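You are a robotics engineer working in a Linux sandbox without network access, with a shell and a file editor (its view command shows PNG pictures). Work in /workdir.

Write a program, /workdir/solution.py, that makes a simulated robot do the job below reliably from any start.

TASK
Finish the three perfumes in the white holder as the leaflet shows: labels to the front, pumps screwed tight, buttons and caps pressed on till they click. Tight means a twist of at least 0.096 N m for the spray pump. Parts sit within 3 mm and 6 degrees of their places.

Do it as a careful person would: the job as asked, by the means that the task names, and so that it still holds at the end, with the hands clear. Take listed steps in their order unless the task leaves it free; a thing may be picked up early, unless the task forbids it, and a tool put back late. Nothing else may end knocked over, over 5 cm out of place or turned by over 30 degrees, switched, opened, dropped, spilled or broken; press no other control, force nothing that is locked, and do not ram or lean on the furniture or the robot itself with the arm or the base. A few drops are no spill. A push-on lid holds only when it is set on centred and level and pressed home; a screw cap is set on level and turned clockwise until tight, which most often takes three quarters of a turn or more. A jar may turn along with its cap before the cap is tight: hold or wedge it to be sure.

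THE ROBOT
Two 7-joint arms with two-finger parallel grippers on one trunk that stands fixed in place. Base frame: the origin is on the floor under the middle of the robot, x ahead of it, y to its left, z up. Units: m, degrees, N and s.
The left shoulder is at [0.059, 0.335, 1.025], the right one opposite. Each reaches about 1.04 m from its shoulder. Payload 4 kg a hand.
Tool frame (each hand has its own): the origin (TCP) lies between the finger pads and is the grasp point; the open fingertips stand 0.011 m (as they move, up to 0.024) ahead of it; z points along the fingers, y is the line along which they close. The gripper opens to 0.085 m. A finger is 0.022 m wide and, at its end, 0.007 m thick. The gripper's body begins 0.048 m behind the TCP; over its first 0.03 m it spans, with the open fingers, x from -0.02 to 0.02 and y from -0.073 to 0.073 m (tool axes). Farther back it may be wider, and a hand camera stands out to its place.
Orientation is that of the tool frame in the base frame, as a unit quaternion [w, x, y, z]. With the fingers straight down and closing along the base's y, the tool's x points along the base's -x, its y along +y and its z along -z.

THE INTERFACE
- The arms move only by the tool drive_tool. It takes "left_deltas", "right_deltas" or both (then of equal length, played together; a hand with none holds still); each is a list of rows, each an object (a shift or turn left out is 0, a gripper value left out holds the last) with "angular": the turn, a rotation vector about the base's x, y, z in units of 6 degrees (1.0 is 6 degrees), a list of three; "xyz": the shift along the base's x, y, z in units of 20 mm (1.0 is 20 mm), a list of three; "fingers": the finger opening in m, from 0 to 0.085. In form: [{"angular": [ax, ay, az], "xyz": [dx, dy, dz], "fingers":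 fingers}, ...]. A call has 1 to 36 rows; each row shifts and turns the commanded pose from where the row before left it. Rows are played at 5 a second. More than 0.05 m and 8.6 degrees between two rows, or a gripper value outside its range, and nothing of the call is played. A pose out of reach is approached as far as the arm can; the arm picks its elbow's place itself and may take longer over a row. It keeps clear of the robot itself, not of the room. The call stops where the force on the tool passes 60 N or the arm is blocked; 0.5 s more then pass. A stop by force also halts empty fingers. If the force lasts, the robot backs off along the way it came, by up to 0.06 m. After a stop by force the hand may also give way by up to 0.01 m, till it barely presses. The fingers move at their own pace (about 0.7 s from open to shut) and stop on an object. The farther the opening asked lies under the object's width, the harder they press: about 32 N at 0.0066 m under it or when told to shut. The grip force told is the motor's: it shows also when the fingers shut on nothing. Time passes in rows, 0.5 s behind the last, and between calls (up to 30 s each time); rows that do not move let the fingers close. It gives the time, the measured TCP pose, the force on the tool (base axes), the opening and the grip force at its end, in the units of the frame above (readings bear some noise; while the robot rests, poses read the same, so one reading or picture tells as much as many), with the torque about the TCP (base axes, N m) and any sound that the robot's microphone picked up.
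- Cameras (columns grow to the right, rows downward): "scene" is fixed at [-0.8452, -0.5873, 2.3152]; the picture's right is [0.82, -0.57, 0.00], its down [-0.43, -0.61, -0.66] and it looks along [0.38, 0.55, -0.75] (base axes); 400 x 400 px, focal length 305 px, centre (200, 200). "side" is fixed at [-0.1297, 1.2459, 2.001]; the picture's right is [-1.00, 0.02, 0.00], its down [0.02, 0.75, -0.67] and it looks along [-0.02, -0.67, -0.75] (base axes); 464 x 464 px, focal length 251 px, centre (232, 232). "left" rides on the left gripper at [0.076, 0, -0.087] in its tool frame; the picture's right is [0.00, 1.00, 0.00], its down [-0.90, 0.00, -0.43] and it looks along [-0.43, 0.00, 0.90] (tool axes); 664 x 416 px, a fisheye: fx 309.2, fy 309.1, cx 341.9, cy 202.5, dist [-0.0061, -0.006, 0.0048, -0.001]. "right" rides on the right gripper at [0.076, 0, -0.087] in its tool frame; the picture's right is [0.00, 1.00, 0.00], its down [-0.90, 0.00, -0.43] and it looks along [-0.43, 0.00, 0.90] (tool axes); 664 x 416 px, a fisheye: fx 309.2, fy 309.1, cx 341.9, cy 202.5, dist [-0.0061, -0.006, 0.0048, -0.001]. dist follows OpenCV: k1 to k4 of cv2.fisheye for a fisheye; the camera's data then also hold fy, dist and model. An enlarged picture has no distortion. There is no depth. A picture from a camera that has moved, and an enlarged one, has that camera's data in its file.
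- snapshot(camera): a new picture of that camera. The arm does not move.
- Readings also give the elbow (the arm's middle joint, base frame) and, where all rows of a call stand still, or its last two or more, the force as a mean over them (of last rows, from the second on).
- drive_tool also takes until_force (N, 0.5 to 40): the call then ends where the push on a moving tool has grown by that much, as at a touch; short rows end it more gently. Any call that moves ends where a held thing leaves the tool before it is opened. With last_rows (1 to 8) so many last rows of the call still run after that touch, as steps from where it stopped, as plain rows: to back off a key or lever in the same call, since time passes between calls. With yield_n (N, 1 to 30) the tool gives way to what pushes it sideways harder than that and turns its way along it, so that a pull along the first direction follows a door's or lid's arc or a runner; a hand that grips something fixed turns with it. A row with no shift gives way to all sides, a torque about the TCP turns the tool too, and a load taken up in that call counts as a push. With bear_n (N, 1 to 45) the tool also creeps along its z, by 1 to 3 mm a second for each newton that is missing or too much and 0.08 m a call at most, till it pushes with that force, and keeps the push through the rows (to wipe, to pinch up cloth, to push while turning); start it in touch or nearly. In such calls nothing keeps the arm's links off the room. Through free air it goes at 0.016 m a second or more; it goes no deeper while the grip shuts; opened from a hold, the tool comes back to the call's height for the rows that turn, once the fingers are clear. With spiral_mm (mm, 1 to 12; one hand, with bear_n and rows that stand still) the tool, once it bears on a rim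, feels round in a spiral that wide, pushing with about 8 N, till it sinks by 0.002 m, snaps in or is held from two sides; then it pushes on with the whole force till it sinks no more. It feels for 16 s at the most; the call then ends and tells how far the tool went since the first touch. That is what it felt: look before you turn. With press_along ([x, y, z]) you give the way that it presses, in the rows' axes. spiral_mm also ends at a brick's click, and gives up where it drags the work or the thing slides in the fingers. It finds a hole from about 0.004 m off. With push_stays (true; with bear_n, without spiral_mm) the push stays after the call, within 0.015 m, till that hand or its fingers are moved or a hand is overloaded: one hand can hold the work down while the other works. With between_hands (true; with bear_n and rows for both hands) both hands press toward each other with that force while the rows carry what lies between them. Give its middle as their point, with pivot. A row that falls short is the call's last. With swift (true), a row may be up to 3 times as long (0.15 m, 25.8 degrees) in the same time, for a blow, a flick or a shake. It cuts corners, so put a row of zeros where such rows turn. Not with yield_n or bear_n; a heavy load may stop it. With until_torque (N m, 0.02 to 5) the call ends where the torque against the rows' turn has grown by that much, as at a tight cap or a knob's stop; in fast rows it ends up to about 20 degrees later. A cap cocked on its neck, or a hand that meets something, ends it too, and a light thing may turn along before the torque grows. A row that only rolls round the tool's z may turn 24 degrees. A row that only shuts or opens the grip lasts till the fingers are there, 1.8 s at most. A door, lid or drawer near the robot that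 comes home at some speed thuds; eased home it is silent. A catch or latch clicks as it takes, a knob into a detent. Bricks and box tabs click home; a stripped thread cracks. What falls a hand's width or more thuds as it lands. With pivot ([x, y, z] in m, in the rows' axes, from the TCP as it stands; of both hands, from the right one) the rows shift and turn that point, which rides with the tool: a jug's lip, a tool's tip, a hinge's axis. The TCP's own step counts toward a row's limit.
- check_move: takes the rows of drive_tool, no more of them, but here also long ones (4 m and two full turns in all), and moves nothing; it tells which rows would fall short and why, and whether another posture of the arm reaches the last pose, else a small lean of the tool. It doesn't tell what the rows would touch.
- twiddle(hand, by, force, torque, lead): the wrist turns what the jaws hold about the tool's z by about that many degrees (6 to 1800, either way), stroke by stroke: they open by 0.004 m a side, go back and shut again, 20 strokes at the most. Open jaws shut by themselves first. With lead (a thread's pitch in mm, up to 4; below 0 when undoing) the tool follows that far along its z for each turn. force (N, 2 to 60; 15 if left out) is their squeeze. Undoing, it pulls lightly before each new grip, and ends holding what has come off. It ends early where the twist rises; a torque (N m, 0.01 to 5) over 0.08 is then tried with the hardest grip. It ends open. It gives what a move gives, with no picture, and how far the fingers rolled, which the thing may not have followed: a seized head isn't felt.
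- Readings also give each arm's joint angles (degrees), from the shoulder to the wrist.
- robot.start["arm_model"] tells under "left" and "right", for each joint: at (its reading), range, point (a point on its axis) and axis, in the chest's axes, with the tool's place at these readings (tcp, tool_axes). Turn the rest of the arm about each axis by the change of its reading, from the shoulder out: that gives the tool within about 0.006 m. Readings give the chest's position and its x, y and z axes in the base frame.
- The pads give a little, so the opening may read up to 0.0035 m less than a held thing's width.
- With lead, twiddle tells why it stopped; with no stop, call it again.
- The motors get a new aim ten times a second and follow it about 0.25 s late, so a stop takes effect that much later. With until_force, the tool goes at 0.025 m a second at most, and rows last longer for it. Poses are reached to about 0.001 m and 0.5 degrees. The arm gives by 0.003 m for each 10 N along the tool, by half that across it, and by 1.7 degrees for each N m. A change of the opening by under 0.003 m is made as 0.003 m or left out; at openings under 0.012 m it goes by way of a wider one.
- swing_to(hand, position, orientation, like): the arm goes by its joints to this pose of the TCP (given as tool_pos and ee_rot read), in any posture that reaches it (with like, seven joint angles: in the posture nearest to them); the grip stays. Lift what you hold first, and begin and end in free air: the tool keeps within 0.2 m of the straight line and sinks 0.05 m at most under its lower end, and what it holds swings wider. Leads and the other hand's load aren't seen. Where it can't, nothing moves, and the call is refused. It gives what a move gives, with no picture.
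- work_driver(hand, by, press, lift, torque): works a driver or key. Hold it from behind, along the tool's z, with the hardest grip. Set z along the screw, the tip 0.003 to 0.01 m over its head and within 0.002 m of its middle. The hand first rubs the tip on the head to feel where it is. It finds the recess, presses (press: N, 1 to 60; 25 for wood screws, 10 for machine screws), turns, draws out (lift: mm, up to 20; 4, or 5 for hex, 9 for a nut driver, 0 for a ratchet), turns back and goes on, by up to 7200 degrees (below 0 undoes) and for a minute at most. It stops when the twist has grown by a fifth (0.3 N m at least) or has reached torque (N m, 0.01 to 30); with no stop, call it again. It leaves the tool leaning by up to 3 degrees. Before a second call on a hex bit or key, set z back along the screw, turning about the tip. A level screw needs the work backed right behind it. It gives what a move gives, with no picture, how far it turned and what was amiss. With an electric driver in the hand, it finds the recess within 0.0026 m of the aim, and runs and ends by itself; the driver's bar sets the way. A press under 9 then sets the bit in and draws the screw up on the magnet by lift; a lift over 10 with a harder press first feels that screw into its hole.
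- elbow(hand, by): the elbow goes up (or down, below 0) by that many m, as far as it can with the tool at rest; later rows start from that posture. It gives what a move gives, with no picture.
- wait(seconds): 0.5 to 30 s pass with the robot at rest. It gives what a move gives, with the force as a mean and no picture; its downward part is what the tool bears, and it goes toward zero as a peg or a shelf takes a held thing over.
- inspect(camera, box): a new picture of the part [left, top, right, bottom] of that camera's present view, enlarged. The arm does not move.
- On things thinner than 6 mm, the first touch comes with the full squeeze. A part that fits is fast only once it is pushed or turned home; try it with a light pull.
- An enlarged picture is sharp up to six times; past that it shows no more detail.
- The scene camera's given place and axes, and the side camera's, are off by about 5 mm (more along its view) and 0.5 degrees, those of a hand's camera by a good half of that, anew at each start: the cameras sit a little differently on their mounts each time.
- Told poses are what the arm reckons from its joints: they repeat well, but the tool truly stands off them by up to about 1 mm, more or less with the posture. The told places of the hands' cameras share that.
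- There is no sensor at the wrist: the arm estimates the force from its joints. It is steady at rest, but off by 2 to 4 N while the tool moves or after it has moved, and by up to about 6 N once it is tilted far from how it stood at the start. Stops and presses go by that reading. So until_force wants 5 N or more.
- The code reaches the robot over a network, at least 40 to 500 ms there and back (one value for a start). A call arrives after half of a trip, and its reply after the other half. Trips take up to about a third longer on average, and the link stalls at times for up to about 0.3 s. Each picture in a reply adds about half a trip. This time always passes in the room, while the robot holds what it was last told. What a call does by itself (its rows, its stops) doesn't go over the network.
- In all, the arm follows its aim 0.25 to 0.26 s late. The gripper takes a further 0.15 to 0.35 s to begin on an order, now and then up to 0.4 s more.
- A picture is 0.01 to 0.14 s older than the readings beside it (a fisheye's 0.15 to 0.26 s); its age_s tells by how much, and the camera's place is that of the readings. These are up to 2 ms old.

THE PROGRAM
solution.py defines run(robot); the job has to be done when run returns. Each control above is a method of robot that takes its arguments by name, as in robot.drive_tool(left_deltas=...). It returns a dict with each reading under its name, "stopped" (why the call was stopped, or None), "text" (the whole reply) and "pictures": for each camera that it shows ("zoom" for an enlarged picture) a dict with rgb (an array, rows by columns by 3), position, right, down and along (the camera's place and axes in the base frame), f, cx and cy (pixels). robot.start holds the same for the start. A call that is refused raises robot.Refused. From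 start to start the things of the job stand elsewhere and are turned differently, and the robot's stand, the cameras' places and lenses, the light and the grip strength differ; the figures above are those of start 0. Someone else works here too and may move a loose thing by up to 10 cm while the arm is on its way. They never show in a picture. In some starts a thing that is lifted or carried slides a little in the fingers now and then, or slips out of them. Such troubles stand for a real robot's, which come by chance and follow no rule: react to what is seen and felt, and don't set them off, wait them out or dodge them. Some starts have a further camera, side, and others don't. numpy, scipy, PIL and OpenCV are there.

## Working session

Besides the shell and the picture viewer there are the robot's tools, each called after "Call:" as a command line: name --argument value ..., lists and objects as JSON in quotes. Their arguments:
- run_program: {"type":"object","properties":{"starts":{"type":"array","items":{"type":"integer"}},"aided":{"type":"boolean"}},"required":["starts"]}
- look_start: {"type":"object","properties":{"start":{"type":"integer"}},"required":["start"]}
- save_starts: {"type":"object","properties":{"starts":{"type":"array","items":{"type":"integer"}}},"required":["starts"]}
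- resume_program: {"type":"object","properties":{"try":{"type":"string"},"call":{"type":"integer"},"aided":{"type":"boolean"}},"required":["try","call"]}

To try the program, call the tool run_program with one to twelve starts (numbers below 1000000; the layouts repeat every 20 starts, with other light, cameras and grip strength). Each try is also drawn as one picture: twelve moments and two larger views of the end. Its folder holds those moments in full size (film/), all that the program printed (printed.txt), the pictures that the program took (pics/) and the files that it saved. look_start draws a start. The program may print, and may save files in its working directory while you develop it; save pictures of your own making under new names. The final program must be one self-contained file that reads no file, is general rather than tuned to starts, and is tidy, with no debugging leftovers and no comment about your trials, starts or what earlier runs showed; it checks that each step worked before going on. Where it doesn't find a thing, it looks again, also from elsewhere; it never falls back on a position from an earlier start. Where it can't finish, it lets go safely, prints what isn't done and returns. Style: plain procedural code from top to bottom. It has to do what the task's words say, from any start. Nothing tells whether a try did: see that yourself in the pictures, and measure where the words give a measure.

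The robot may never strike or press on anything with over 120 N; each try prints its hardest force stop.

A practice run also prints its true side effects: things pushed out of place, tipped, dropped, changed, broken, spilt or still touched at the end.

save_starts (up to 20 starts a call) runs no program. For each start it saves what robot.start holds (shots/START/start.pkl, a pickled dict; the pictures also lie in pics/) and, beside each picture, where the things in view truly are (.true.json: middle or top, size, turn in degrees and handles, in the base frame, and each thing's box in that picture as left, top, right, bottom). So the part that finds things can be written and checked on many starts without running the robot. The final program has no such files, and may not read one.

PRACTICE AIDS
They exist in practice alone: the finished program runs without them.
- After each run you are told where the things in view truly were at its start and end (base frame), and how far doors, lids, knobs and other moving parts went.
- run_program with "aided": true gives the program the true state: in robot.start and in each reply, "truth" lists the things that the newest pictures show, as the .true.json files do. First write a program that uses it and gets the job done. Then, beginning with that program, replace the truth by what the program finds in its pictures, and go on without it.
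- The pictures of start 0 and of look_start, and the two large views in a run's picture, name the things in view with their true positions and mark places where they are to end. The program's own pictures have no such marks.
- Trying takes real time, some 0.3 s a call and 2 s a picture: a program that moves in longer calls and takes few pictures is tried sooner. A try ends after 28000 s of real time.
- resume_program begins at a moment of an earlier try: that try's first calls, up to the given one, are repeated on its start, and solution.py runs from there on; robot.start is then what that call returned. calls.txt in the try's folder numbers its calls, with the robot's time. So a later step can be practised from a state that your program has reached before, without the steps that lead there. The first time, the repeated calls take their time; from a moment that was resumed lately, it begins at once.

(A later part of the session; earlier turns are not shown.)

Call:
run_program --starts '[0]'

```text
start 0: the program ran to its end; ended at 7 s after 9 calls; force stops 0; side effects: none; picture: runs/002_start0/film.png
truly, at the start (base frame, m): square bottle middle [0.78, 0.209, 0.78], turned -178.0 degrees; square bottle middle [0.613, 0.537, 0.78], turned -172.0 degrees; square bottle middle [0.611, 0.6, 0.78], turned 16.0 degrees; spray pump middle [0.539, -0.154, 0.787], turned -94.0 degrees; spray button middle [0.545, 0.279, 0.748], turned -57.0 degrees; tall overcap middle [0.668, -0.116, 0.756], turned 134.0 degrees; spray pump middle [0.579, 0.067, 0.757], turned -81.0 degrees; spray button middle [0.569, 0.167, 0.748], turned -61.0 degrees; tall overcap middle [0.683, 0.026, 0.756], turned 174.0 degrees; spray pump middle [0.543, -0.096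, 0.787], turned -94.0 degrees; spray button middle [0.616, 0.24, 0.746], turned 130.0 degrees; tall overcap middle [0.745, -0.093, 0.756], turned -113.0 degrees; pump rest middle [0.543, -0.096, 0.77], turned -94.0 degrees
truly, at the end (base frame, m): square bottle middle [0.78, 0.209, 0.78], turned -178.0 degrees; square bottle middle [0.613, 0.537, 0.78], turned -172.0 degrees; square bottle middle [0.611, 0.6, 0.78], turned 16.0 degrees; spray pump middle [0.539, -0.154, 0.787], turned -94.0 degrees; spray button middle [0.545, 0.279, 0.748], turned -57.0 degrees; tall overcap middle [0.668, -0.116, 0.756], turned 134.0 degrees; spray pump middle [0.579, 0.067, 0.757], turned -81.0 degrees; spray button middle [0.569, 0.167, 0.748], turned -61.0 degrees; tall overcap middle [0.683, 0.026, 0.756], turned 174.0 degrees; spray pump middle [0.543, -0.096, 0.787], turned -94.0 degrees; spray button middle [0.616, 0.24, 0.746], turned 130.0 degrees; tall overcap middle [0.745, -0.093, 0.756], turned -113.0 degrees; pump rest middle [0.543, -0.096, 0.77], turned -94.0 degrees; leaflet middle [0.963, 0.181, 0.873], turned -91.0 degrees
_force: 0.2
right_joint angles: [-10.4, 32.9, -47.8, 82.6, 24.6, 75.2, 141.0]
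right_elbow: [0.2792, -0.3782, 1.381]
left joints allow a turn about the tool's z of: [20.0, -360.0]
chest position: [-0.0, -0.0, 1.0247]
chest axes: [[1.0, 0.0, 0.0], [0.0, 1.0, 0.0], [0.0, 0.0, 1.0]] [] ['stopped', 'text', 't', 'left_tool_pos', 'left_ee_rot', 'left_contact_force', 'left_ft_torque', 'left_width', 'left_gripper_force', 'left_joint angles', 'left_elbow', 'right_tool_pos', 'right_ee_rot', 'right_contact_force', 'right_ft_torque', 'right_width', 'right_gripper_force', 'right_joint angles', 'right_elbow', "left joints allow a turn about the tool's z of", 'chest position', 'chest axes', 'pictures']
2.53 times; it has an f, cx and cy of its own {'position': array([0.5829, 0.2308, 0.9878]), 'right': array([ 6.0e-04,  1.0e+00, -1.5e-03]), 'down': array([8.976e-01, 1.000e-04, 4.408e-01]), 'along': array([ 0.4408, -0.0017, -0.8976]), 'f': 781.4, 'cx': 337.8, 'cy': 295.5, 'age_s': 0.21, 'rgb': (664, 664, 3)}
t: 7.2
left_tool_pos: [0.66, 0.231, 0.9007]
left_ee_rot: [0.006, 0.0, 1.0, -0.001]
left_contact_force: [-0.4, -0.9, 0.1]
left_ft_torque: [0.1, 0.0, -0.01]
left_width: 0.0852
left_gripper_force: 0.1
left_joint angles: [-1.5, 49.3, -24.3, 61.4, 19.3, 72.2, 159.2]
left_elbow: [0.3771, 0.344, 1.3009]
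right_tool_pos: [0.5807, 0.0298, 0.8611]
right_ee_rot: [0.0, 0.0, 1.0, 0.0]
right_contact_force: [-0.4, -0.3, -0.8]
right_ft_torque: [0.12, -0.18, -0.16]
right_width: 0.0852
right_gripper_force: 0.0
right_joint angles: [20.0, 58.6, -38.6, 55.6, 33.4, 75.1, 127.9]
right_elbow: [0.3982, -0.2141, 1.2478]
right joints allow a turn about the tool's z of: [340.0, -50.0]
chest position: [-0.0, -0.0, 1.0247]
chest axes: [[1.0, 0.0, 0.0], [0.0, 1.0, 0.0], [0.0, 0.0, 1.0]] [] ['stopped', 'text', 't', 'left_tool_pos', 'left_ee_rot', 'left_contact_force', 'left_ft_torque', 'left_width', 'left_gripper_force', 'left_joint angles', 'left_elbow', 'right_tool_pos', 'right_ee_rot', 'right_contact_force', 'right_ft_torque', 'right_width', 'right_gripper_force', 'right_joint angles', 'right_elbow', "right joints allow a turn about the tool's z of", 'chest position', 'chest axes', 'pictures']
3.07 times; it has an f, cx and cy of its own {'position': array([0.5031, 0.03  , 0.9477]), 'right': array([9.0e-04, 1.0e+00, 1.1e-03]), 'down': array([ 0.9021, -0.0012,  0.4316]), 'along': array([ 4.316e-01,  6.000e-04, -9.021e-01]), 'f': 950.3, 'cx': 267.3, 'cy': 287.7, 'age_s': 0.232, 'rgb': (664, 664, 3)}
```

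```bash
cd /workdir; ls -R runs/002_start0; cat runs/002_start0/calls.txt; cat runs/002_start0/printed.txt | cut -c1-300 | head -80
```

```text
runs/002_start0:
calls.txt
film
film.png
holder.png
leaf.png
leaf1.png
leaf2.png
pics
printed.txt
pump.png
solution.py

runs/002_start0/film:
00_0s.png
01_0s.png
02_0s.png
03_7s.png
04_7s.png
05_7s.png
06_7s.png
07_7s.png
08_7s.png
09_7s.png
10_7s.png
11_7s.png

runs/002_start0/pics:
000_left.json
000_left.png
000_right.json
000_right.png
000_scene.json
000_scene.png
000_side.json
000_side.png
002_left.json
002_left.png
003_zoom.json
003_zoom.png
004_zoom.json
004_zoom.png
005_zoom.json
005_zoom.png
007_zoom.json
007_zoom.png
010_zoom.json
010_zoom.png
1 1.6 s drive_tool
2 1.7 s snapshot
3 1.9 s inspect
4 2.2 s inspect
5 2.4 s inspect
6 4.1 s drive_tool
7 4.3 s inspect
8 7.2 s drive_tool
9 7.3 s inspect
t: 1.6
left_tool_pos: [0.6598, 0.1989, 1.0195]
left_ee_rot: [0.297, -0.001, 0.955, 0.0]
left_contact_force: [-1.4, -0.2, 0.1]
left_ft_torque: [-0.24, -0.03, 0.05]
left_width: 0.0852
left_gripper_force: 0.1
left_joint angles: [4.8, 23.9, -17.5, 93.1, 32.1, 34.5, 139.0]
left_elbow: [0.2279, 0.3218, 1.41]
right_tool_pos: [0.5127, -0.181, 0.9938]
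right_ee_rot: [0.0, 0.0, 1.0, 0.0]
right_contact_force: [0.3, -0.1, 0.0]
right_ft_torque: [0.07, 0.01, -0.05]
right_width: 0.0852
right_gripper_force: 0.1
right_joint angles: [-10.4, 32.9, -47.8, 82.6, 24.6, 75.2, 141.0]
right_elbow: [0.2801, -0.3781, 1.381]
left joints allow a turn about the tool's z of: [60.0, -360.0]
chest position: [-0.0, -0.0, 1.0247]
chest axes: [[1.0, 0.0, -0.0001], [0.0, 1.0, 0.0], [0.0001, 0.0, 1.0]] [] ['stopped', 'text', 't', 'left_tool_pos', 'left_ee_rot', 'left_contact_force', 'left_ft_torque', 'left_width', 'left_gripper_force', 'left_joint angles', 'left_elbow', 'right_tool_pos', 'right_ee_rot', 'right_contact_force', '
taken ['stopped', 'text', 'taken', 'pictures']
1.24 times; it has an f, cx and cy of its own {'position': array([0.5471, 0.1983, 1.0485]), 'right': array([-0.0016,  1.    , -0.0023]), 'down': array([0.4937, 0.0028, 0.8696]), 'along': array([ 8.696e-01,  3.000e-04, -4.937e-01]), 'f': 384.7, 'cx': 336.4, 'cy': 366.5, 'age_s': 0.226, 'rgb': (664, 6
4.21 times; it has an f, cx and cy of its own {'position': array([0.5471, 0.1985, 1.0486]), 'right': array([-0.0018,  1.    , -0.002 ]), 'down': array([0.4933, 0.0026, 0.8699]), 'along': array([ 8.699e-01,  6.000e-04, -4.933e-01]), 'f': 1300.3, 'cx': 672.0, 'cy': 534.9, 'age_s': 0.223, 'rgb': (664, 
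4.24 times; it has an f, cx and cy of its own {'position': array([0.547 , 0.1986, 1.0486]), 'right': array([-0.0018,  1.    , -0.002 ]), 'down': array([0.4931, 0.0026, 0.87  ]), 'along': array([ 8.700e-01,  6.000e-04, -4.931e-01]), 'f': 1309.5, 'cx': 8.0, 'cy': 535.4, 'age_s': 0.219, 'rgb': (664, 66
t: 4.1
left_tool_pos: [0.6604, 0.2307, 0.9008]
left_ee_rot: [0.005, 0.0, 1.0, -0.002]
left_contact_force: [-1.0, -0.2, 1.0]
left_ft_torque: [-0.06, -0.07, -0.01]
left_width: 0.0852
left_gripper_force: 0.1
left_joint angles: [-1.5, 49.4, -24.4, 61.2, 19.2, 72.3, 159.3]
left_elbow: [0.3779, 0.344, 1.301]
right_tool_pos: [0.5125, -0.1811, 0.9939]
right_ee_rot: [0.001, 0.0, 1.0, 0.0]
right_contact_force: [-0.2, 0.3, 0.0]
right_ft_torque: [-0.03, -0.1, -0.2]
right_width: 0.0852
right_gripper_force: 0.2
right_joint angles: [-10.4, 32.9, -47.8, 82.6, 24.6, 75.2, 141.0]
right_elbow: [0.2792, -0.3782, 1.381]
left joints allow a turn about the tool's z of: [20.0, -360.0]
chest position: [-0.0, -0.0, 1.0247]
chest axes: [[1.0, 0.0, 0.0], [0.0, 1.0, 0.0], [0.0, 0.0, 1.0]] [] ['stopped', 'text', 't', 'left_tool_pos', 'left_ee_rot', 'left_contact_force', 'left_ft_torque', 'left_width', 'left_gripper_force', 'left_joint angles', 'left_elbow', 'right_tool_pos', 'right_ee_rot', 'right_contact_force', 'right_f
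2.53 times; it has an f, cx and cy of its own {'position': array([0.5829, 0.2308, 0.9878]), 'right': array([ 6.0e-04,  1.0e+00, -1.5e-03]), 'down': array([8.976e-01, 1.000e-04, 4.408e-01]), 'along': array([ 0.4408, -0.0017, -0.8976]), 'f': 781.4, 'cx': 337.8, 'cy': 295.5, 'age_s': 0.21, 'rgb': (664,
t: 7.2
left_tool_pos: [0.66, 0.231, 0.9007]
left_ee_rot: [0.006, 0.0, 1.0, -0.001]
left_contact_force: [-0.4, -0.9, 0.1]
left_ft_torque: [0.1, 0.0, -0.01]
left_width: 0.0852
left_gripper_force: 0.1
left_joint angles: [-1.5, 49.3, -24.3, 61.4, 19.3, 72.2, 159.2]
left_elbow: [0.3771, 0.344, 1.3009]
right_tool_pos: [0.5807, 0.0298, 0.8611]
right_ee_rot: [0.0, 0.0, 1.0, 0.0]
right_contact_force: [-0.4, -0.3, -0.8]
right_ft_torque: [0.12, -0.18, -0.16]
right_width: 0.0852
right_gripper_force: 0.0
right_joint angles: [20.0, 58.6, -38.6, 55.6, 33.4, 75.1, 127.9]
right_elbow: [0.3982, -0.2141, 1.2478]
right joints allow a turn about the tool's z of: [340.0, -50.0]
chest position: [-0.0, -0.0, 1.0247]
chest axes: [[1.0, 0.0, 0.0], [0.0, 1.0, 0.0], [0.0, 0.0, 1.0]] [] ['stopped', 'text', 't', 'left_tool_pos', 'left_ee_rot', 'left_contact_force', 'left_ft_torque', 'left_width', 'left_gripper_force', 'left_joint angles', 'left_elbow', 'right_tool_pos', 'right_ee_rot', 'right_contact_force', 'right_f
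3.07 times; it has an f, cx and cy of its own {'position': array([0.5031, 0.03  , 0.9477]), 'right': array([9.0e-04, 1.0e+00, 1.1e-03]), 'down': array([ 0.9021, -0.0012,  0.4316]), 'along': array([ 4.316e-01,  6.000e-04, -9.021e-01]), 'f': 950.3, 'cx': 267.3, 'cy': 287.7, 'age_s': 0.232, 'rgb': (664
```

View /workdir/runs/002_start0/film.png

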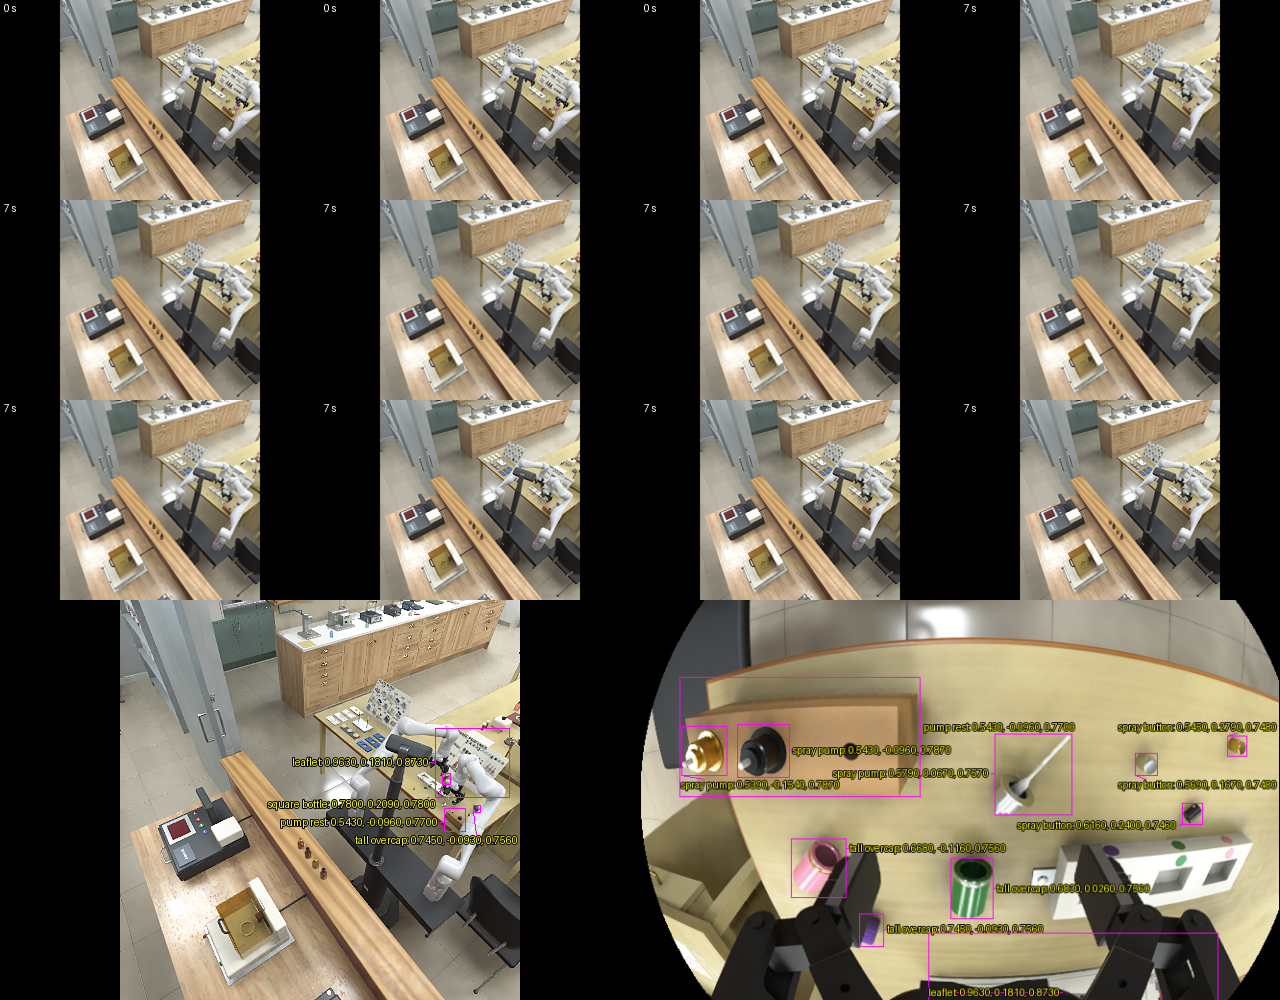

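```bash
cd /workdir/runs/002_start0; python3 -c "
import cv2,numpy as np
a=[cv2.imread(n+'.png') for n in ['leaf','leaf1','leaf2']]
cv2.imwrite('../../view/a.png',np.hstack([cv2.rotate(x,cv2.ROTATE_180) for x in a]))
a=[cv2.imread(n+'.png') for n in ['holder','pump']]
cv2.imwrite('../../view/b.png',np.hstack(a))
"
```

```text
(no output)
```

View /workdir/view/a.png

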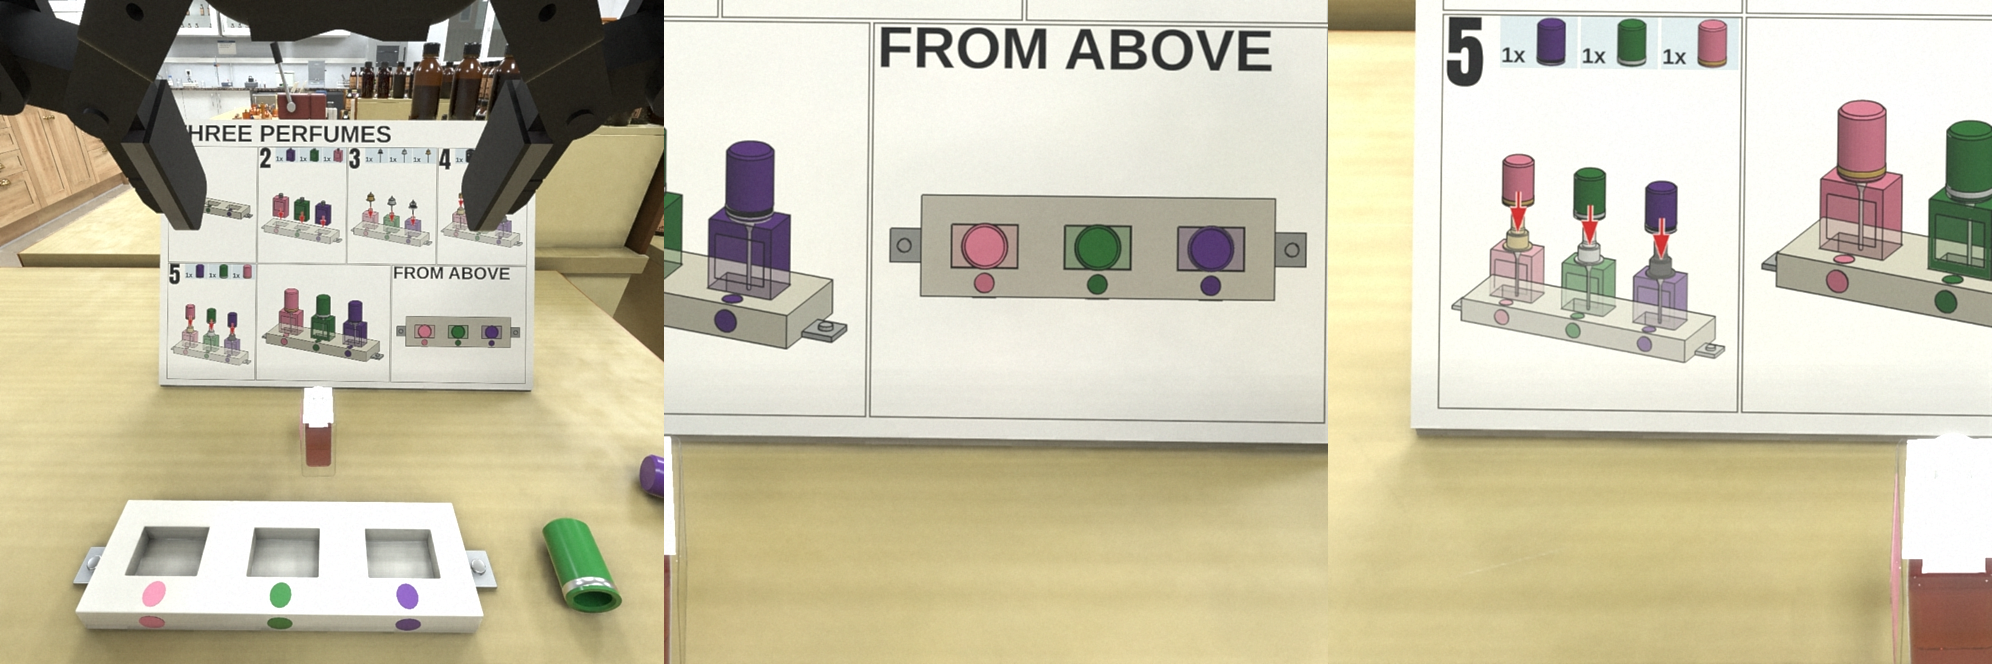

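View /workdir/view/b.png

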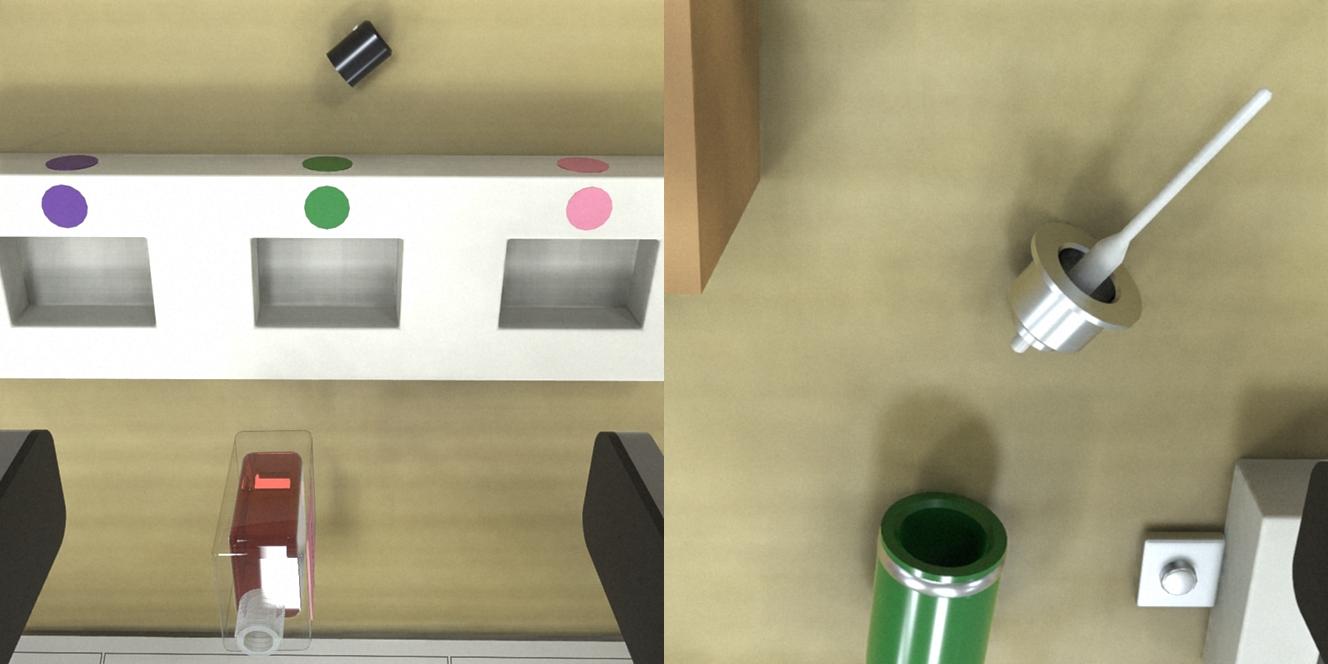

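```bash
cd /workdir; cat > devlib.py <<'EOF'
import numpy as np, cv2, pickle
from scipy.spatial.transform import Rotation as Rot

def quat2R(q): return Rot.from_quat([q[1],q[2],q[3],q[0]])
DOWN=quat2R([0,0,1,0])
S={}
def move(hand,p,R,fingers=None,**kw):
    robot=S['robot'];st=S['st']
    p0=np.array(st[hand+'_tool_pos']);R0=quat2R(st[hand+'_ee_rot'])
    d=np.array(p)-p0; rv=np.degrees((R*R0.inv()).as_rotvec())
    n=int(max(1,np.ceil(np.linalg.norm(d)/0.04),np.ceil(np.linalg.norm(rv)/8)))
    row={'xyz':list(d/n/0.02),'angular':list(rv/n/6)}
    if fingers is not None: row['fingers']=fingers
    r=robot.drive_tool(**{hand+'_deltas':[row]*n},**kw)
    S['st']=r
    print(hand,r['t'],r['stopped'],np.round(np.array(r[hand+'_tool_pos'])-p,4),np.round(np.degrees((quat2R(r[hand+'_ee_rot'])*R.inv()).as_rotvec()),2),r[hand+'_joint angles'],r[hand+'_contact_force'],r[hand+'_width'])
    return r
def project(pic,P):
    d=np.array(P)-pic['position']
    x,y,z=d@pic['right'],d@pic['down'],d@pic['along']
    if pic.get('model')=='fisheye':
        r=np.hypot(x,y); th=np.arctan2(r,z); k=pic['dist']
        td=th*(1+k[0]*th**2+k[1]*th**4+k[2]*th**6+k[3]*th**8)
        s=td/np.maximum(r,1e-9)
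        return np.stack([pic['f']*x*s+pic['cx'],pic['fy']*y*s+pic['cy']],-1)
    return np.stack([pic['f']*x/z+pic['cx'],pic['f']*y/z+pic['cy']],-1)
def camnow(hand):
    st=S['st'];p=np.array(st[hand+'_tool_pos']);R=quat2R(st[hand+'_ee_rot'])
    s0=S['robot'].start; c=dict(s0['pictures'][hand]);R0=quat2R(s0[hand+'_ee_rot']);D=R*R0.inv()
    c['position']=p+D.apply(c['position']-np.array(s0[hand+'_tool_pos']))
    for k in ('right','down','along'): c[k]=D.apply(np.array(c[k]))
    return c
def zoomat(hand,P,size,name):
    c=camnow(hand);u=project(c,P);h=size/2/np.linalg.norm(np.array(P)-c['position'])*c['f']
    box=[int(max(0,u[0]-h)),int(max(0,u[1]-h)),int(min(664,u[0]+h)),int(min(416,u[1]+h))]
    r=S['robot'].inspect(camera=hand,box=box)
    z=r['pictures']['zoom']
    print(name,box,r['text'],z['f'],z['cx'],z['cy'],z['rgb'].shape)
    cv2.imwrite(name+'.png',z['rgb'][:,:,::-1])
    pickle.dump(z,open(name+'.pkl','wb'))
    return r
EOF
cat devlib.py > solution.py; cat >> solution.py <<'EOF'
def run(robot):
    S['robot']=robot;S['st']=robot.start
    hy=np.mean([t['centre'][1] for t in robot.start['truth']['things'] if 'button' in t['name']]) if isinstance(robot.start['truth'],dict) else np.mean([t['centre'][1] for t in robot.start['truth'] if 'button' in t['name']])
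    R=Rot.from_euler('y',-50,degrees=True)*DOWN
    move('left',[0.72,hy,1.05],R)
    r=robot.snapshot(camera='left'); print(r['truth'])
    T=r['truth']['things'] if isinstance(r['truth'],dict) else r['truth']
    L=[t for t in T if t['name']=='leaflet']
    c=np.array(L[0]['centre']) if L else np.array([0.93,hy,0.873])
    move('left',[c[0]-0.2,c[1],1.0],R)
    zoomat('left',c,0.45,'leaf')
    zoomat('left',c+[0.03,0.05,0.06],0.13,'leaf2')
    zoomat('left',c+[0.03,-0.05,0.06],0.13,'leaf3')
    zoomat('left',c+[0.03,-0.15,0.06],0.13,'leaf4')
EOF
```

```text
(no output)
```

Call:
run_program --starts '[0,1,2,5]' --aided true

```text
start 0: the program ran to its end; ended at 5 s after 7 calls; force stops 0; side effects: none; picture: runs/003_start0/film.png
truly, at the start (base frame, m): square bottle middle [0.78, 0.209, 0.78], turned -178.0 degrees; square bottle middle [0.613, 0.537, 0.78], turned -172.0 degrees; square bottle middle [0.611, 0.6, 0.78], turned 16.0 degrees; spray pump middle [0.539, -0.154, 0.787], turned -94.0 degrees; spray button middle [0.545, 0.279, 0.748], turned -57.0 degrees; tall overcap middle [0.668, -0.116, 0.756], turned 134.0 degrees; spray pump middle [0.579, 0.067, 0.757], turned -81.0 degrees; spray button middle [0.569, 0.167, 0.748], turned -61.0 degrees; tall overcap middle [0.683, 0.026, 0.756], turned 174.0 degrees; spray pump middle [0.543, -0.096, 0.787], turned -94.0 degrees; spray button middle [0.616, 0.24, 0.746], turned 130.0 degrees; tall overcap middle [0.745, -0.093, 0.756], turned -113.0 degrees; pump rest middle [0.543, -0.096, 0.77], turned -94.0 degrees
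truly, at the end (base frame, m): square bottle middle [0.78, 0.209, 0.78], turned -178.0 degrees; square bottle middle [0.613, 0.537, 0.78], turned -172.0 degrees; square bottle middle [0.611, 0.6, 0.78], turned 16.0 degrees; spray pump middle [0.539, -0.154, 0.787], turned -94.0 degrees; spray button middle [0.545, 0.279, 0.748], turned -57.0 degrees; tall overcap middle [0.668, -0.116, 0.756], turned 134.0 degrees; spray pump middle [0.579, 0.067, 0.757], turned -81.0 degrees; spray button middle [0.569, 0.167, 0.748], turned -61.0 degrees; tall overcap middle [0.683, 0.026, 0.756], turned 174.0 degrees; spray pump middle [0.543, -0.096, 0.787], turned -94.0 degrees; spray button middle [0.616, 0.24, 0.746], turned 130.0 degrees; tall overcap middle [0.745, -0.093, 0.756], turned -113.0 degrees; pump rest middle [0.543, -0.096, 0.77], turned -94.0 degrees; leaflet middle [0.963, 0.181, 0.873], turned -91.0 degrees
.78, 0.209, 0.78], 'size': [0.046, 0.03, 0.08], 'yaw': -178.0, 'tilt': 0, 'foot_top_z': [0.74, 0.82]}, {'name': 'square bottle', 'centre': [0.613, 0.537, 0.78], 'size': [0.046, 0.03, 0.08], 'yaw': -172.0, 'tilt': 0, 'foot_top_z': [0.74, 0.82]}, {'name': 'square bottle', 'centre': [0.611, 0.6, 0.78], 'size': [0.046, 0.03, 0.08], 'yaw': 16.0, 'tilt': 0, 'foot_top_z': [0.74, 0.82]}, {'name': 'spray pump', 'centre': [0.539, -0.154, 0.787], 'size': [0.03, 0.03, 0.082], 'yaw': -94.0, 'tilt': 0, 'foot_top_z': [0.746, 0.828]}, {'name': 'spray button', 'centre': [0.545, 0.279, 0.748], 'size': [0.013, 0.013, 0.016], 'yaw': -57.0, 'tilt': 0, 'foot_top_z': [0.74, 0.756]}, {'name': 'tall overcap', 'centre': [0.668, -0.116, 0.756], 'size': [0.032, 0.032, 0.046], 'yaw': 134.0, 'tilt': 90, 'foot_top_z': [0.74, 0.772]}, {'name': 'spray pump', 'centre': [0.579, 0.067, 0.757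], 'size': [0.03, 0.03, 0.082], 'yaw': -81.0, 'tilt': 104, 'foot_top_z': [0.73, 0.785]}, {'name': 'spray button', 'centre': [0.569, 0.167, 0.748], 'size': [0.013, 0.013, 0.016], 'yaw': -61.0, 'tilt': 0, 'foot_top_z': [0.74, 0.756]}, {'name': 'tall overcap', 'centre': [0.683, 0.026, 0.756], 'size': [0.032, 0.032, 0.046], 'yaw': 174.0, 'tilt': 90, 'foot_top_z': [0.74, 0.772]}, {'name': 'spray pump', 'centre': [0.543, -0.096, 0.787], 'size': [0.03, 0.03, 0.082], 'yaw': -94.0, 'tilt': 0, 'foot_top_z': [0.746, 0.828]}, {'name': 'spray button', 'centre': [0.616, 0.24, 0.746], 'size': [0.013, 0.013, 0.016], 'yaw': 130.0, 'tilt': 90, 'foot_top_z': [0.74, 0.753]}, {'name': 'tall overcap', 'centre': [0.745, -0.093, 0.756], 'size': [0.032, 0.032, 0.046], 'yaw': -113.0, 'tilt': 90, 'foot_top_z': [0.74, 0.772]}, {'name': 'pump rest', 'centre': [0.543, -0.096, 0.77], 'size': [0.17, 0.05, 0.06], 'yaw': -94.0, 'tilt': 0, 'foot_top_z': [0.74, 0.8]}, {'name': 'leaflet', 'centre': [0.963, 0.181, 0.873], 'size': [0.42, 0.193, 0.265], 'yaw': -91.0, 'tilt': 0, 'foot_top_z': [0.74, 1.005]}]
left 3.7 None [-0.0004 -0.0011  0.    ] [-0.2  -0.05  0.16] [23.9, 33.1, 9.7, 91.6, 49.5, 11.2, 116.5] [-0.4, 0.0, 0.5] 0.0852
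leaf [139, 0, 547, 368] 1.11 times; it has an f, cx and cy of its own 344.1 329.1 372.2 (664, 664, 3)
leaf2 [330, 166, 442, 279] 5.58 times; it has an f, cx and cy of its own 1724.1 69.9 211.7 (664, 664, 3)
leaf3 [243, 166, 355, 279] 5.58 times; it has an f, cx and cy of its own 1724.1 586.8 211.7 (664, 664, 3)
leaf4 [166, 169, 271, 274] 5.09 times; it has an f, cx and cy of its own 1574.4 1031.7 218.6 (664, 664, 3)

start 1: the program ran to its end; ended at 7 s after 7 calls; force stops 0; side effects: none; picture: runs/003_start1/film.png
truly, at the start (base frame, m): square bottle middle [0.594, 0.376, 0.78], turned 89.0 degrees; square bottle middle [0.656, 0.229, 0.78], turned -69.0 degrees; square bottle middle [0.665, 0.315, 0.78], turned 93.0 degrees; spray pump middle [0.586, -0.343, 0.787], turned -104.0 degrees; spray button middle [0.636, -0.116, 0.746], turned -5.0 degrees; tall overcap middle [0.754, -0.147, 0.756], turned -142.0 degrees; spray pump middle [0.636, -0.166, 0.758], turned -43.0 degrees; spray button middle [0.57, -0.09, 0.746], turned 136.0 degrees; tall overcap middle [0.515, -0.326, 0.756], turned 110.0 degrees; spray pump middle [0.599, -0.287, 0.787], turned -104.0 degrees; spray button middle [0.577, 0.127, 0.748], turned -68.0 degrees; tall overcap middle [0.768, 0.1, 0.756], turned -11.0 degrees; pump rest middle [0.599, -0.287, 0.77], turned -104.0 degrees
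truly, at the end (base frame, m): square bottle middle [0.594, 0.376, 0.78], turned 89.0 degrees; square bottle middle [0.656, 0.229, 0.78], turned -69.0 degrees; square bottle middle [0.665, 0.315, 0.78], turned 93.0 degrees; spray pump middle [0.586, -0.343, 0.787], turned -104.0 degrees; spray button middle [0.636, -0.116, 0.746], turned -5.0 degrees; tall overcap middle [0.754, -0.147, 0.756], turned -142.0 degrees; spray pump middle [0.636, -0.166, 0.758], turned -43.0 degrees; spray button middle [0.57, -0.09, 0.746], turned 136.0 degrees; tall overcap middle [0.515, -0.326, 0.756], turned 110.0 degrees; spray pump middle [0.599, -0.287, 0.787], turned -104.0 degrees; spray button middle [0.577, 0.127, 0.748], turned -68.0 degrees; tall overcap middle [0.768, 0.1, 0.756], turned -11.0 degrees; leaflet middle [0.973, 0.042, 0.873], turned -109.0 degrees; pump rest middle [0.599, -0.287, 0.77], turned -104.0 degrees
.376, 0.78], 'size': [0.046, 0.03, 0.08], 'yaw': 89.0, 'tilt': 0, 'foot_top_z': [0.74, 0.82]}, {'name': 'square bottle', 'centre': [0.656, 0.229, 0.78], 'size': [0.046, 0.03, 0.08], 'yaw': -69.0, 'tilt': 0, 'foot_top_z': [0.74, 0.82]}, {'name': 'square bottle', 'centre': [0.665, 0.315, 0.78], 'size': [0.046, 0.03, 0.08], 'yaw': 93.0, 'tilt': 0, 'foot_top_z': [0.74, 0.82]}, {'name': 'spray pump', 'centre': [0.586, -0.343, 0.787], 'size': [0.03, 0.03, 0.082], 'yaw': -104.0, 'tilt': 0, 'foot_top_z': [0.746, 0.828]}, {'name': 'spray button', 'centre': [0.636, -0.116, 0.746], 'size': [0.013, 0.013, 0.016], 'yaw': -5.0, 'tilt': 90, 'foot_top_z': [0.74, 0.753]}, {'name': 'tall overcap', 'centre': [0.754, -0.147, 0.756], 'size': [0.032, 0.032, 0.046], 'yaw': -142.0, 'tilt': 90, 'foot_top_z': [0.74, 0.772]}, {'name': 'spray pump', 'centre': [0.636, -0.166, 0.758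], 'size': [0.03, 0.03, 0.082], 'yaw': -43.0, 'tilt': 105, 'foot_top_z': [0.73, 0.786]}, {'name': 'spray button', 'centre': [0.57, -0.09, 0.746], 'size': [0.013, 0.013, 0.016], 'yaw': 136.0, 'tilt': 90, 'foot_top_z': [0.74, 0.753]}, {'name': 'tall overcap', 'centre': [0.515, -0.326, 0.756], 'size': [0.032, 0.032, 0.046], 'yaw': 110.0, 'tilt': 90, 'foot_top_z': [0.74, 0.772]}, {'name': 'spray pump', 'centre': [0.599, -0.287, 0.787], 'size': [0.03, 0.03, 0.082], 'yaw': -104.0, 'tilt': 0, 'foot_top_z': [0.746, 0.828]}, {'name': 'spray button', 'centre': [0.577, 0.127, 0.748], 'size': [0.013, 0.013, 0.016], 'yaw': -68.0, 'tilt': 0, 'foot_top_z': [0.74, 0.756]}, {'name': 'tall overcap', 'centre': [0.768, 0.1, 0.756], 'size': [0.032, 0.032, 0.046], 'yaw': -11.0, 'tilt': 90, 'foot_top_z': [0.74, 0.772]}, {'name': 'pump rest', 'centre': [0.599, -0.287, 0.77], 'size': [0.17, 0.05, 0.06], 'yaw': -104.0, 'tilt': 0, 'foot_top_z': [0.74, 0.8]}, {'name': 'leaflet', 'centre': [0.973, 0.042, 0.873], 'size': [0.42, 0.193, 0.265], 'yaw': -109.0, 'tilt': 0, 'foot_top_z': [0.74, 1.005]}]
left 5.2 None [-0.0005 -0.0002 -0.0007] [-0.1  -0.16 -0.05] [24.3, 41.9, -12.4, 76.0, 66.9, 33.6, 100.8] [2.7, -1.1, -1.0] 0.0853
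leaf [138, 0, 547, 369] 1.11 times; it has an f, cx and cy of its own 342.9 330.4 371.1 (664, 664, 3)
leaf2 [329, 167, 442, 280] 5.56 times; it has an f, cx and cy of its own 1720.2 72.9 205.8 (664, 664, 3)
leaf3 [242, 166, 355, 279] 5.56 times; it has an f, cx and cy of its own 1720.2 589.3 212.0 (664, 664, 3)
leaf4 [165, 169, 270, 274] 5.08 times; it has an f, cx and cy of its own 1569.4 1036.2 218.6 (664, 664, 3)

start 2: the program ran to its end; ended at 4 s after 7 calls; force stops 0; side effects: none; picture: runs/003_start2/film.png
truly, at the start (base frame, m): square bottle middle [0.749, -0.01, 0.78], turned -27.0 degrees; square bottle middle [0.767, 0.228, 0.78], turned -146.0 degrees; square bottle middle [0.625, 0.101, 0.78], turned 157.0 degrees; spray pump middle [0.556, -0.469, 0.787], turned -85.0 degrees; spray button middle [0.619, -0.065, 0.748], turned -61.0 degrees; tall overcap middle [0.723, -0.275, 0.756], turned -152.0 degrees; spray pump middle [0.547, -0.212, 0.757], turned -130.0 degrees; spray button middle [0.531, -0.128, 0.746], turned -128.0 degrees; tall overcap middle [0.722, -0.404, 0.756], turned -61.0 degrees; spray pump middle [0.582, -0.279, 0.758], turned -59.0 degrees; spray button middle [0.566, -0.015, 0.748], turned -66.0 degrees; tall overcap middle [0.809, -0.12, 0.756], turned 58.0 degrees; pump rest middle [0.55, -0.411, 0.77], turned -85.0 degrees
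truly, at the end (base frame, m): square bottle middle [0.749, -0.01, 0.78], turned -27.0 degrees; square bottle middle [0.767, 0.228, 0.78], turned -146.0 degrees; square bottle middle [0.625, 0.101, 0.78], turned 157.0 degrees; spray pump middle [0.556, -0.469, 0.787], turned -85.0 degrees; spray button middle [0.619, -0.065, 0.748], turned -61.0 degrees; tall overcap middle [0.723, -0.275, 0.756], turned -152.0 degrees; spray pump middle [0.547, -0.212, 0.757], turned -130.0 degrees; spray button middle [0.531, -0.128, 0.746], turned -128.0 degrees; tall overcap middle [0.722, -0.404, 0.756], turned -61.0 degrees; spray pump middle [0.582, -0.279, 0.758], turned -59.0 degrees; spray button middle [0.566, -0.015, 0.748], turned -66.0 degrees; tall overcap middle [0.809, -0.12, 0.756], turned 58.0 degrees; leaflet middle [0.974, -0.148, 0.873], turned -85.0 degrees; pump rest middle [0.55, -0.411, 0.77], turned -85.0 degrees
.01, 0.78], 'size': [0.046, 0.03, 0.08], 'yaw': -27.0, 'tilt': 0, 'foot_top_z': [0.74, 0.82]}, {'name': 'square bottle', 'centre': [0.767, 0.228, 0.78], 'size': [0.046, 0.03, 0.08], 'yaw': -146.0, 'tilt': 0, 'foot_top_z': [0.74, 0.82]}, {'name': 'square bottle', 'centre': [0.625, 0.101, 0.78], 'size': [0.046, 0.03, 0.08], 'yaw': 157.0, 'tilt': 0, 'foot_top_z': [0.74, 0.82]}, {'name': 'spray pump', 'centre': [0.556, -0.469, 0.787], 'size': [0.03, 0.03, 0.082], 'yaw': -85.0, 'tilt': 0, 'foot_top_z': [0.746, 0.828]}, {'name': 'spray button', 'centre': [0.619, -0.065, 0.748], 'size': [0.013, 0.013, 0.016], 'yaw': -61.0, 'tilt': 0, 'foot_top_z': [0.74, 0.756]}, {'name': 'tall overcap', 'centre': [0.723, -0.275, 0.756], 'size': [0.032, 0.032, 0.046], 'yaw': -152.0, 'tilt': 90, 'foot_top_z': [0.74, 0.772]}, {'name': 'spray pump', 'centre': [0.547, -0.212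, 0.757], 'size': [0.03, 0.03, 0.082], 'yaw': -130.0, 'tilt': 104, 'foot_top_z': [0.73, 0.785]}, {'name': 'spray button', 'centre': [0.531, -0.128, 0.746], 'size': [0.013, 0.013, 0.016], 'yaw': -128.0, 'tilt': 90, 'foot_top_z': [0.74, 0.753]}, {'name': 'tall overcap', 'centre': [0.722, -0.404, 0.756], 'size': [0.032, 0.032, 0.046], 'yaw': -61.0, 'tilt': 90, 'foot_top_z': [0.74, 0.772]}, {'name': 'spray pump', 'centre': [0.582, -0.279, 0.758], 'size': [0.03, 0.03, 0.082], 'yaw': -59.0, 'tilt': 105, 'foot_top_z': [0.73, 0.786]}, {'name': 'spray button', 'centre': [0.566, -0.015, 0.748], 'size': [0.013, 0.013, 0.016], 'yaw': -66.0, 'tilt': 0, 'foot_top_z': [0.74, 0.756]}, {'name': 'tall overcap', 'centre': [0.809, -0.12, 0.756], 'size': [0.032, 0.032, 0.046], 'yaw': 58.0, 'tilt': 90, 'foot_top_z': [0.74, 0.772]}, {'name': 'leaflet', 'centre': [0.974, -0.148, 0.873], 'size': [0.42, 0.193, 0.265], 'yaw': -85.0, 'tilt': 0, 'foot_top_z': [0.74, 1.005]}, {'name': 'pump rest', 'centre': [0.55, -0.411, 0.77], 'size': [0.17, 0.05, 0.06], 'yaw': -85.0, 'tilt': 0, 'foot_top_z': [0.74, 0.8]}]
left 3.5 None [0.0009 0.0006 0.0016] [ 0.11 -0.16  0.3 ] [48.0, 59.8, 10.6, 36.9, 32.5, 50.4, 120.6] [-0.7, 0.9, 1.3] 0.0853
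leaf [134, 0, 544, 366] 1.10 times; it has an f, cx and cy of its own 341.6 339.0 374.2 (664, 664, 3)
leaf2 [326, 164, 440, 277] 5.53 times; it has an f, cx and cy of its own 1710.3 90.0 224.5 (664, 664, 3)
leaf3 [239, 164, 352, 277] 5.55 times; it has an f, cx and cy of its own 1716.2 606.4 223.7 (664, 664, 3)
leaf4 [162, 167, 267, 272] 5.04 times; it has an f, cx and cy of its own 1557.9 1049.5 230.9 (664, 664, 3)

start 5: the program ran to its end; ended at 7 s after 7 calls; force stops 0; side effects: none; picture: runs/003_start5/film.png
truly, at the start (base frame, m): square bottle middle [0.854, 0.311, 0.78], turned 103.0 degrees; square bottle middle [0.66, 0.29, 0.78], turned -148.0 degrees; square bottle middle [0.524, 0.246, 0.78], turned 124.0 degrees; spray pump middle [0.609, -0.321, 0.757], turned -135.0 degrees; spray button middle [0.61, 0.196, 0.748], turned -68.0 degrees; tall overcap middle [0.711, -0.19, 0.756], turned -121.0 degrees; spray pump middle [0.56, -0.097, 0.758], turned -153.0 degrees; spray button middle [0.594, 0.061, 0.748], turned -58.0 degrees; tall overcap middle [0.635, -0.167, 0.756], turned -109.0 degrees; spray pump middle [0.568, -0.194, 0.787], turned -87.0 degrees; spray button middle [0.536, 0.057, 0.746], turned 71.0 degrees; tall overcap middle [0.546, -0.036, 0.756], turned -163.0 degrees; pump rest middle [0.568, -0.194, 0.77], turned -87.0 degrees; leaflet middle [0.856, -0.02, 0.873], turned -90.0 degrees
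truly, at the end (base frame, m): square bottle middle [0.854, 0.311, 0.78], turned 103.0 degrees; square bottle middle [0.66, 0.29, 0.78], turned -148.0 degrees; square bottle middle [0.524, 0.246, 0.78], turned 124.0 degrees; spray pump middle [0.609, -0.321, 0.757], turned -135.0 degrees; spray button middle [0.61, 0.196, 0.748], turned -68.0 degrees; tall overcap middle [0.711, -0.19, 0.756], turned -121.0 degrees; spray pump middle [0.56, -0.097, 0.758], turned -153.0 degrees; spray button middle [0.594, 0.061, 0.748], turned -58.0 degrees; tall overcap middle [0.635, -0.167, 0.756], turned -109.0 degrees; spray pump middle [0.568, -0.194, 0.787], turned -87.0 degrees; spray button middle [0.536, 0.057, 0.746], turned 71.0 degrees; tall overcap middle [0.546, -0.036, 0.756], turned -163.0 degrees; leaflet middle [0.856, -0.02, 0.873], turned -90.0 degrees; pump rest middle [0.568, -0.194, 0.77], turned -87.0 degrees
 0.311, 0.78], 'size': [0.046, 0.03, 0.08], 'yaw': 103.0, 'tilt': 0, 'foot_top_z': [0.74, 0.82]}, {'name': 'square bottle', 'centre': [0.66, 0.29, 0.78], 'size': [0.046, 0.03, 0.08], 'yaw': -148.0, 'tilt': 0, 'foot_top_z': [0.74, 0.82]}, {'name': 'square bottle', 'centre': [0.524, 0.246, 0.78], 'size': [0.046, 0.03, 0.08], 'yaw': 124.0, 'tilt': 0, 'foot_top_z': [0.74, 0.82]}, {'name': 'spray pump', 'centre': [0.609, -0.321, 0.757], 'size': [0.03, 0.03, 0.082], 'yaw': -135.0, 'tilt': 104, 'foot_top_z': [0.73, 0.785]}, {'name': 'spray button', 'centre': [0.61, 0.196, 0.748], 'size': [0.013, 0.013, 0.016], 'yaw': -68.0, 'tilt': 0, 'foot_top_z': [0.74, 0.756]}, {'name': 'tall overcap', 'centre': [0.711, -0.19, 0.756], 'size': [0.032, 0.032, 0.046], 'yaw': -121.0, 'tilt': 90, 'foot_top_z': [0.74, 0.772]}, {'name': 'spray pump', 'centre': [0.56, -0.097, 0.758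], 'size': [0.03, 0.03, 0.082], 'yaw': -153.0, 'tilt': 105, 'foot_top_z': [0.73, 0.786]}, {'name': 'spray button', 'centre': [0.594, 0.061, 0.748], 'size': [0.013, 0.013, 0.016], 'yaw': -58.0, 'tilt': 0, 'foot_top_z': [0.74, 0.756]}, {'name': 'tall overcap', 'centre': [0.635, -0.167, 0.756], 'size': [0.032, 0.032, 0.046], 'yaw': -109.0, 'tilt': 90, 'foot_top_z': [0.74, 0.772]}, {'name': 'spray pump', 'centre': [0.568, -0.194, 0.787], 'size': [0.03, 0.03, 0.082], 'yaw': -87.0, 'tilt': 0, 'foot_top_z': [0.746, 0.828]}, {'name': 'spray button', 'centre': [0.536, 0.057, 0.746], 'size': [0.013, 0.013, 0.016], 'yaw': 71.0, 'tilt': 90, 'foot_top_z': [0.74, 0.753]}, {'name': 'tall overcap', 'centre': [0.546, -0.036, 0.756], 'size': [0.032, 0.032, 0.046], 'yaw': -163.0, 'tilt': 90, 'foot_top_z': [0.74, 0.772]}, {'name': 'pump rest', 'centre': [0.568, -0.194, 0.77], 'size': [0.17, 0.05, 0.06], 'yaw': -87.0, 'tilt': 0, 'foot_top_z': [0.74, 0.8]}, {'name': 'leaflet', 'centre': [0.856, -0.02, 0.873], 'size': [0.42, 0.193, 0.265], 'yaw': -90.0, 'tilt': 0, 'foot_top_z': [0.74, 1.005]}]
left 4.3 None [ 0.      0.     -0.0009] [-0.05 -0.05  0.1 ] [42.2, 34.8, -3.3, 88.7, 68.6, 37.2, 85.0] [2.1, -2.0, 0.4] 0.0852
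leaf [136, 0, 546, 369] 1.11 times; it has an f, cx and cy of its own 341.7 334.0 371.0 (664, 664, 3)
leaf2 [328, 167, 441, 280] 5.56 times; it has an f, cx and cy of its own 1720.2 79.0 206.2 (664, 664, 3)
leaf3 [241, 167, 354, 280] 5.55 times; it has an f, cx and cy of its own 1716.2 594.8 206.1 (664, 664, 3)
leaf4 [164, 169, 269, 275] 5.05 times; it has an f, cx and cy of its own 1562.8 1040.2 216.3 (664, 664, 3)
```

```bash
cd /workdir/runs; python3 -c "
import cv2,numpy as np
rows=[]
for s in (0,1,2,5):
    a=[cv2.imread(f'003_start{s}/'+n+'.png') for n in ['leaf','leaf2','leaf3','leaf4']]
    rows.append(np.hstack([cv2.resize(cv2.rotate(x,cv2.ROTATE_180),None,fx=0.7,fy=0.7,interpolation=cv2.INTER_AREA) for x in a]))
cv2.imwrite('../view/a.png',np.vstack(rows[:3]))
"
```

```text
(no output)
```

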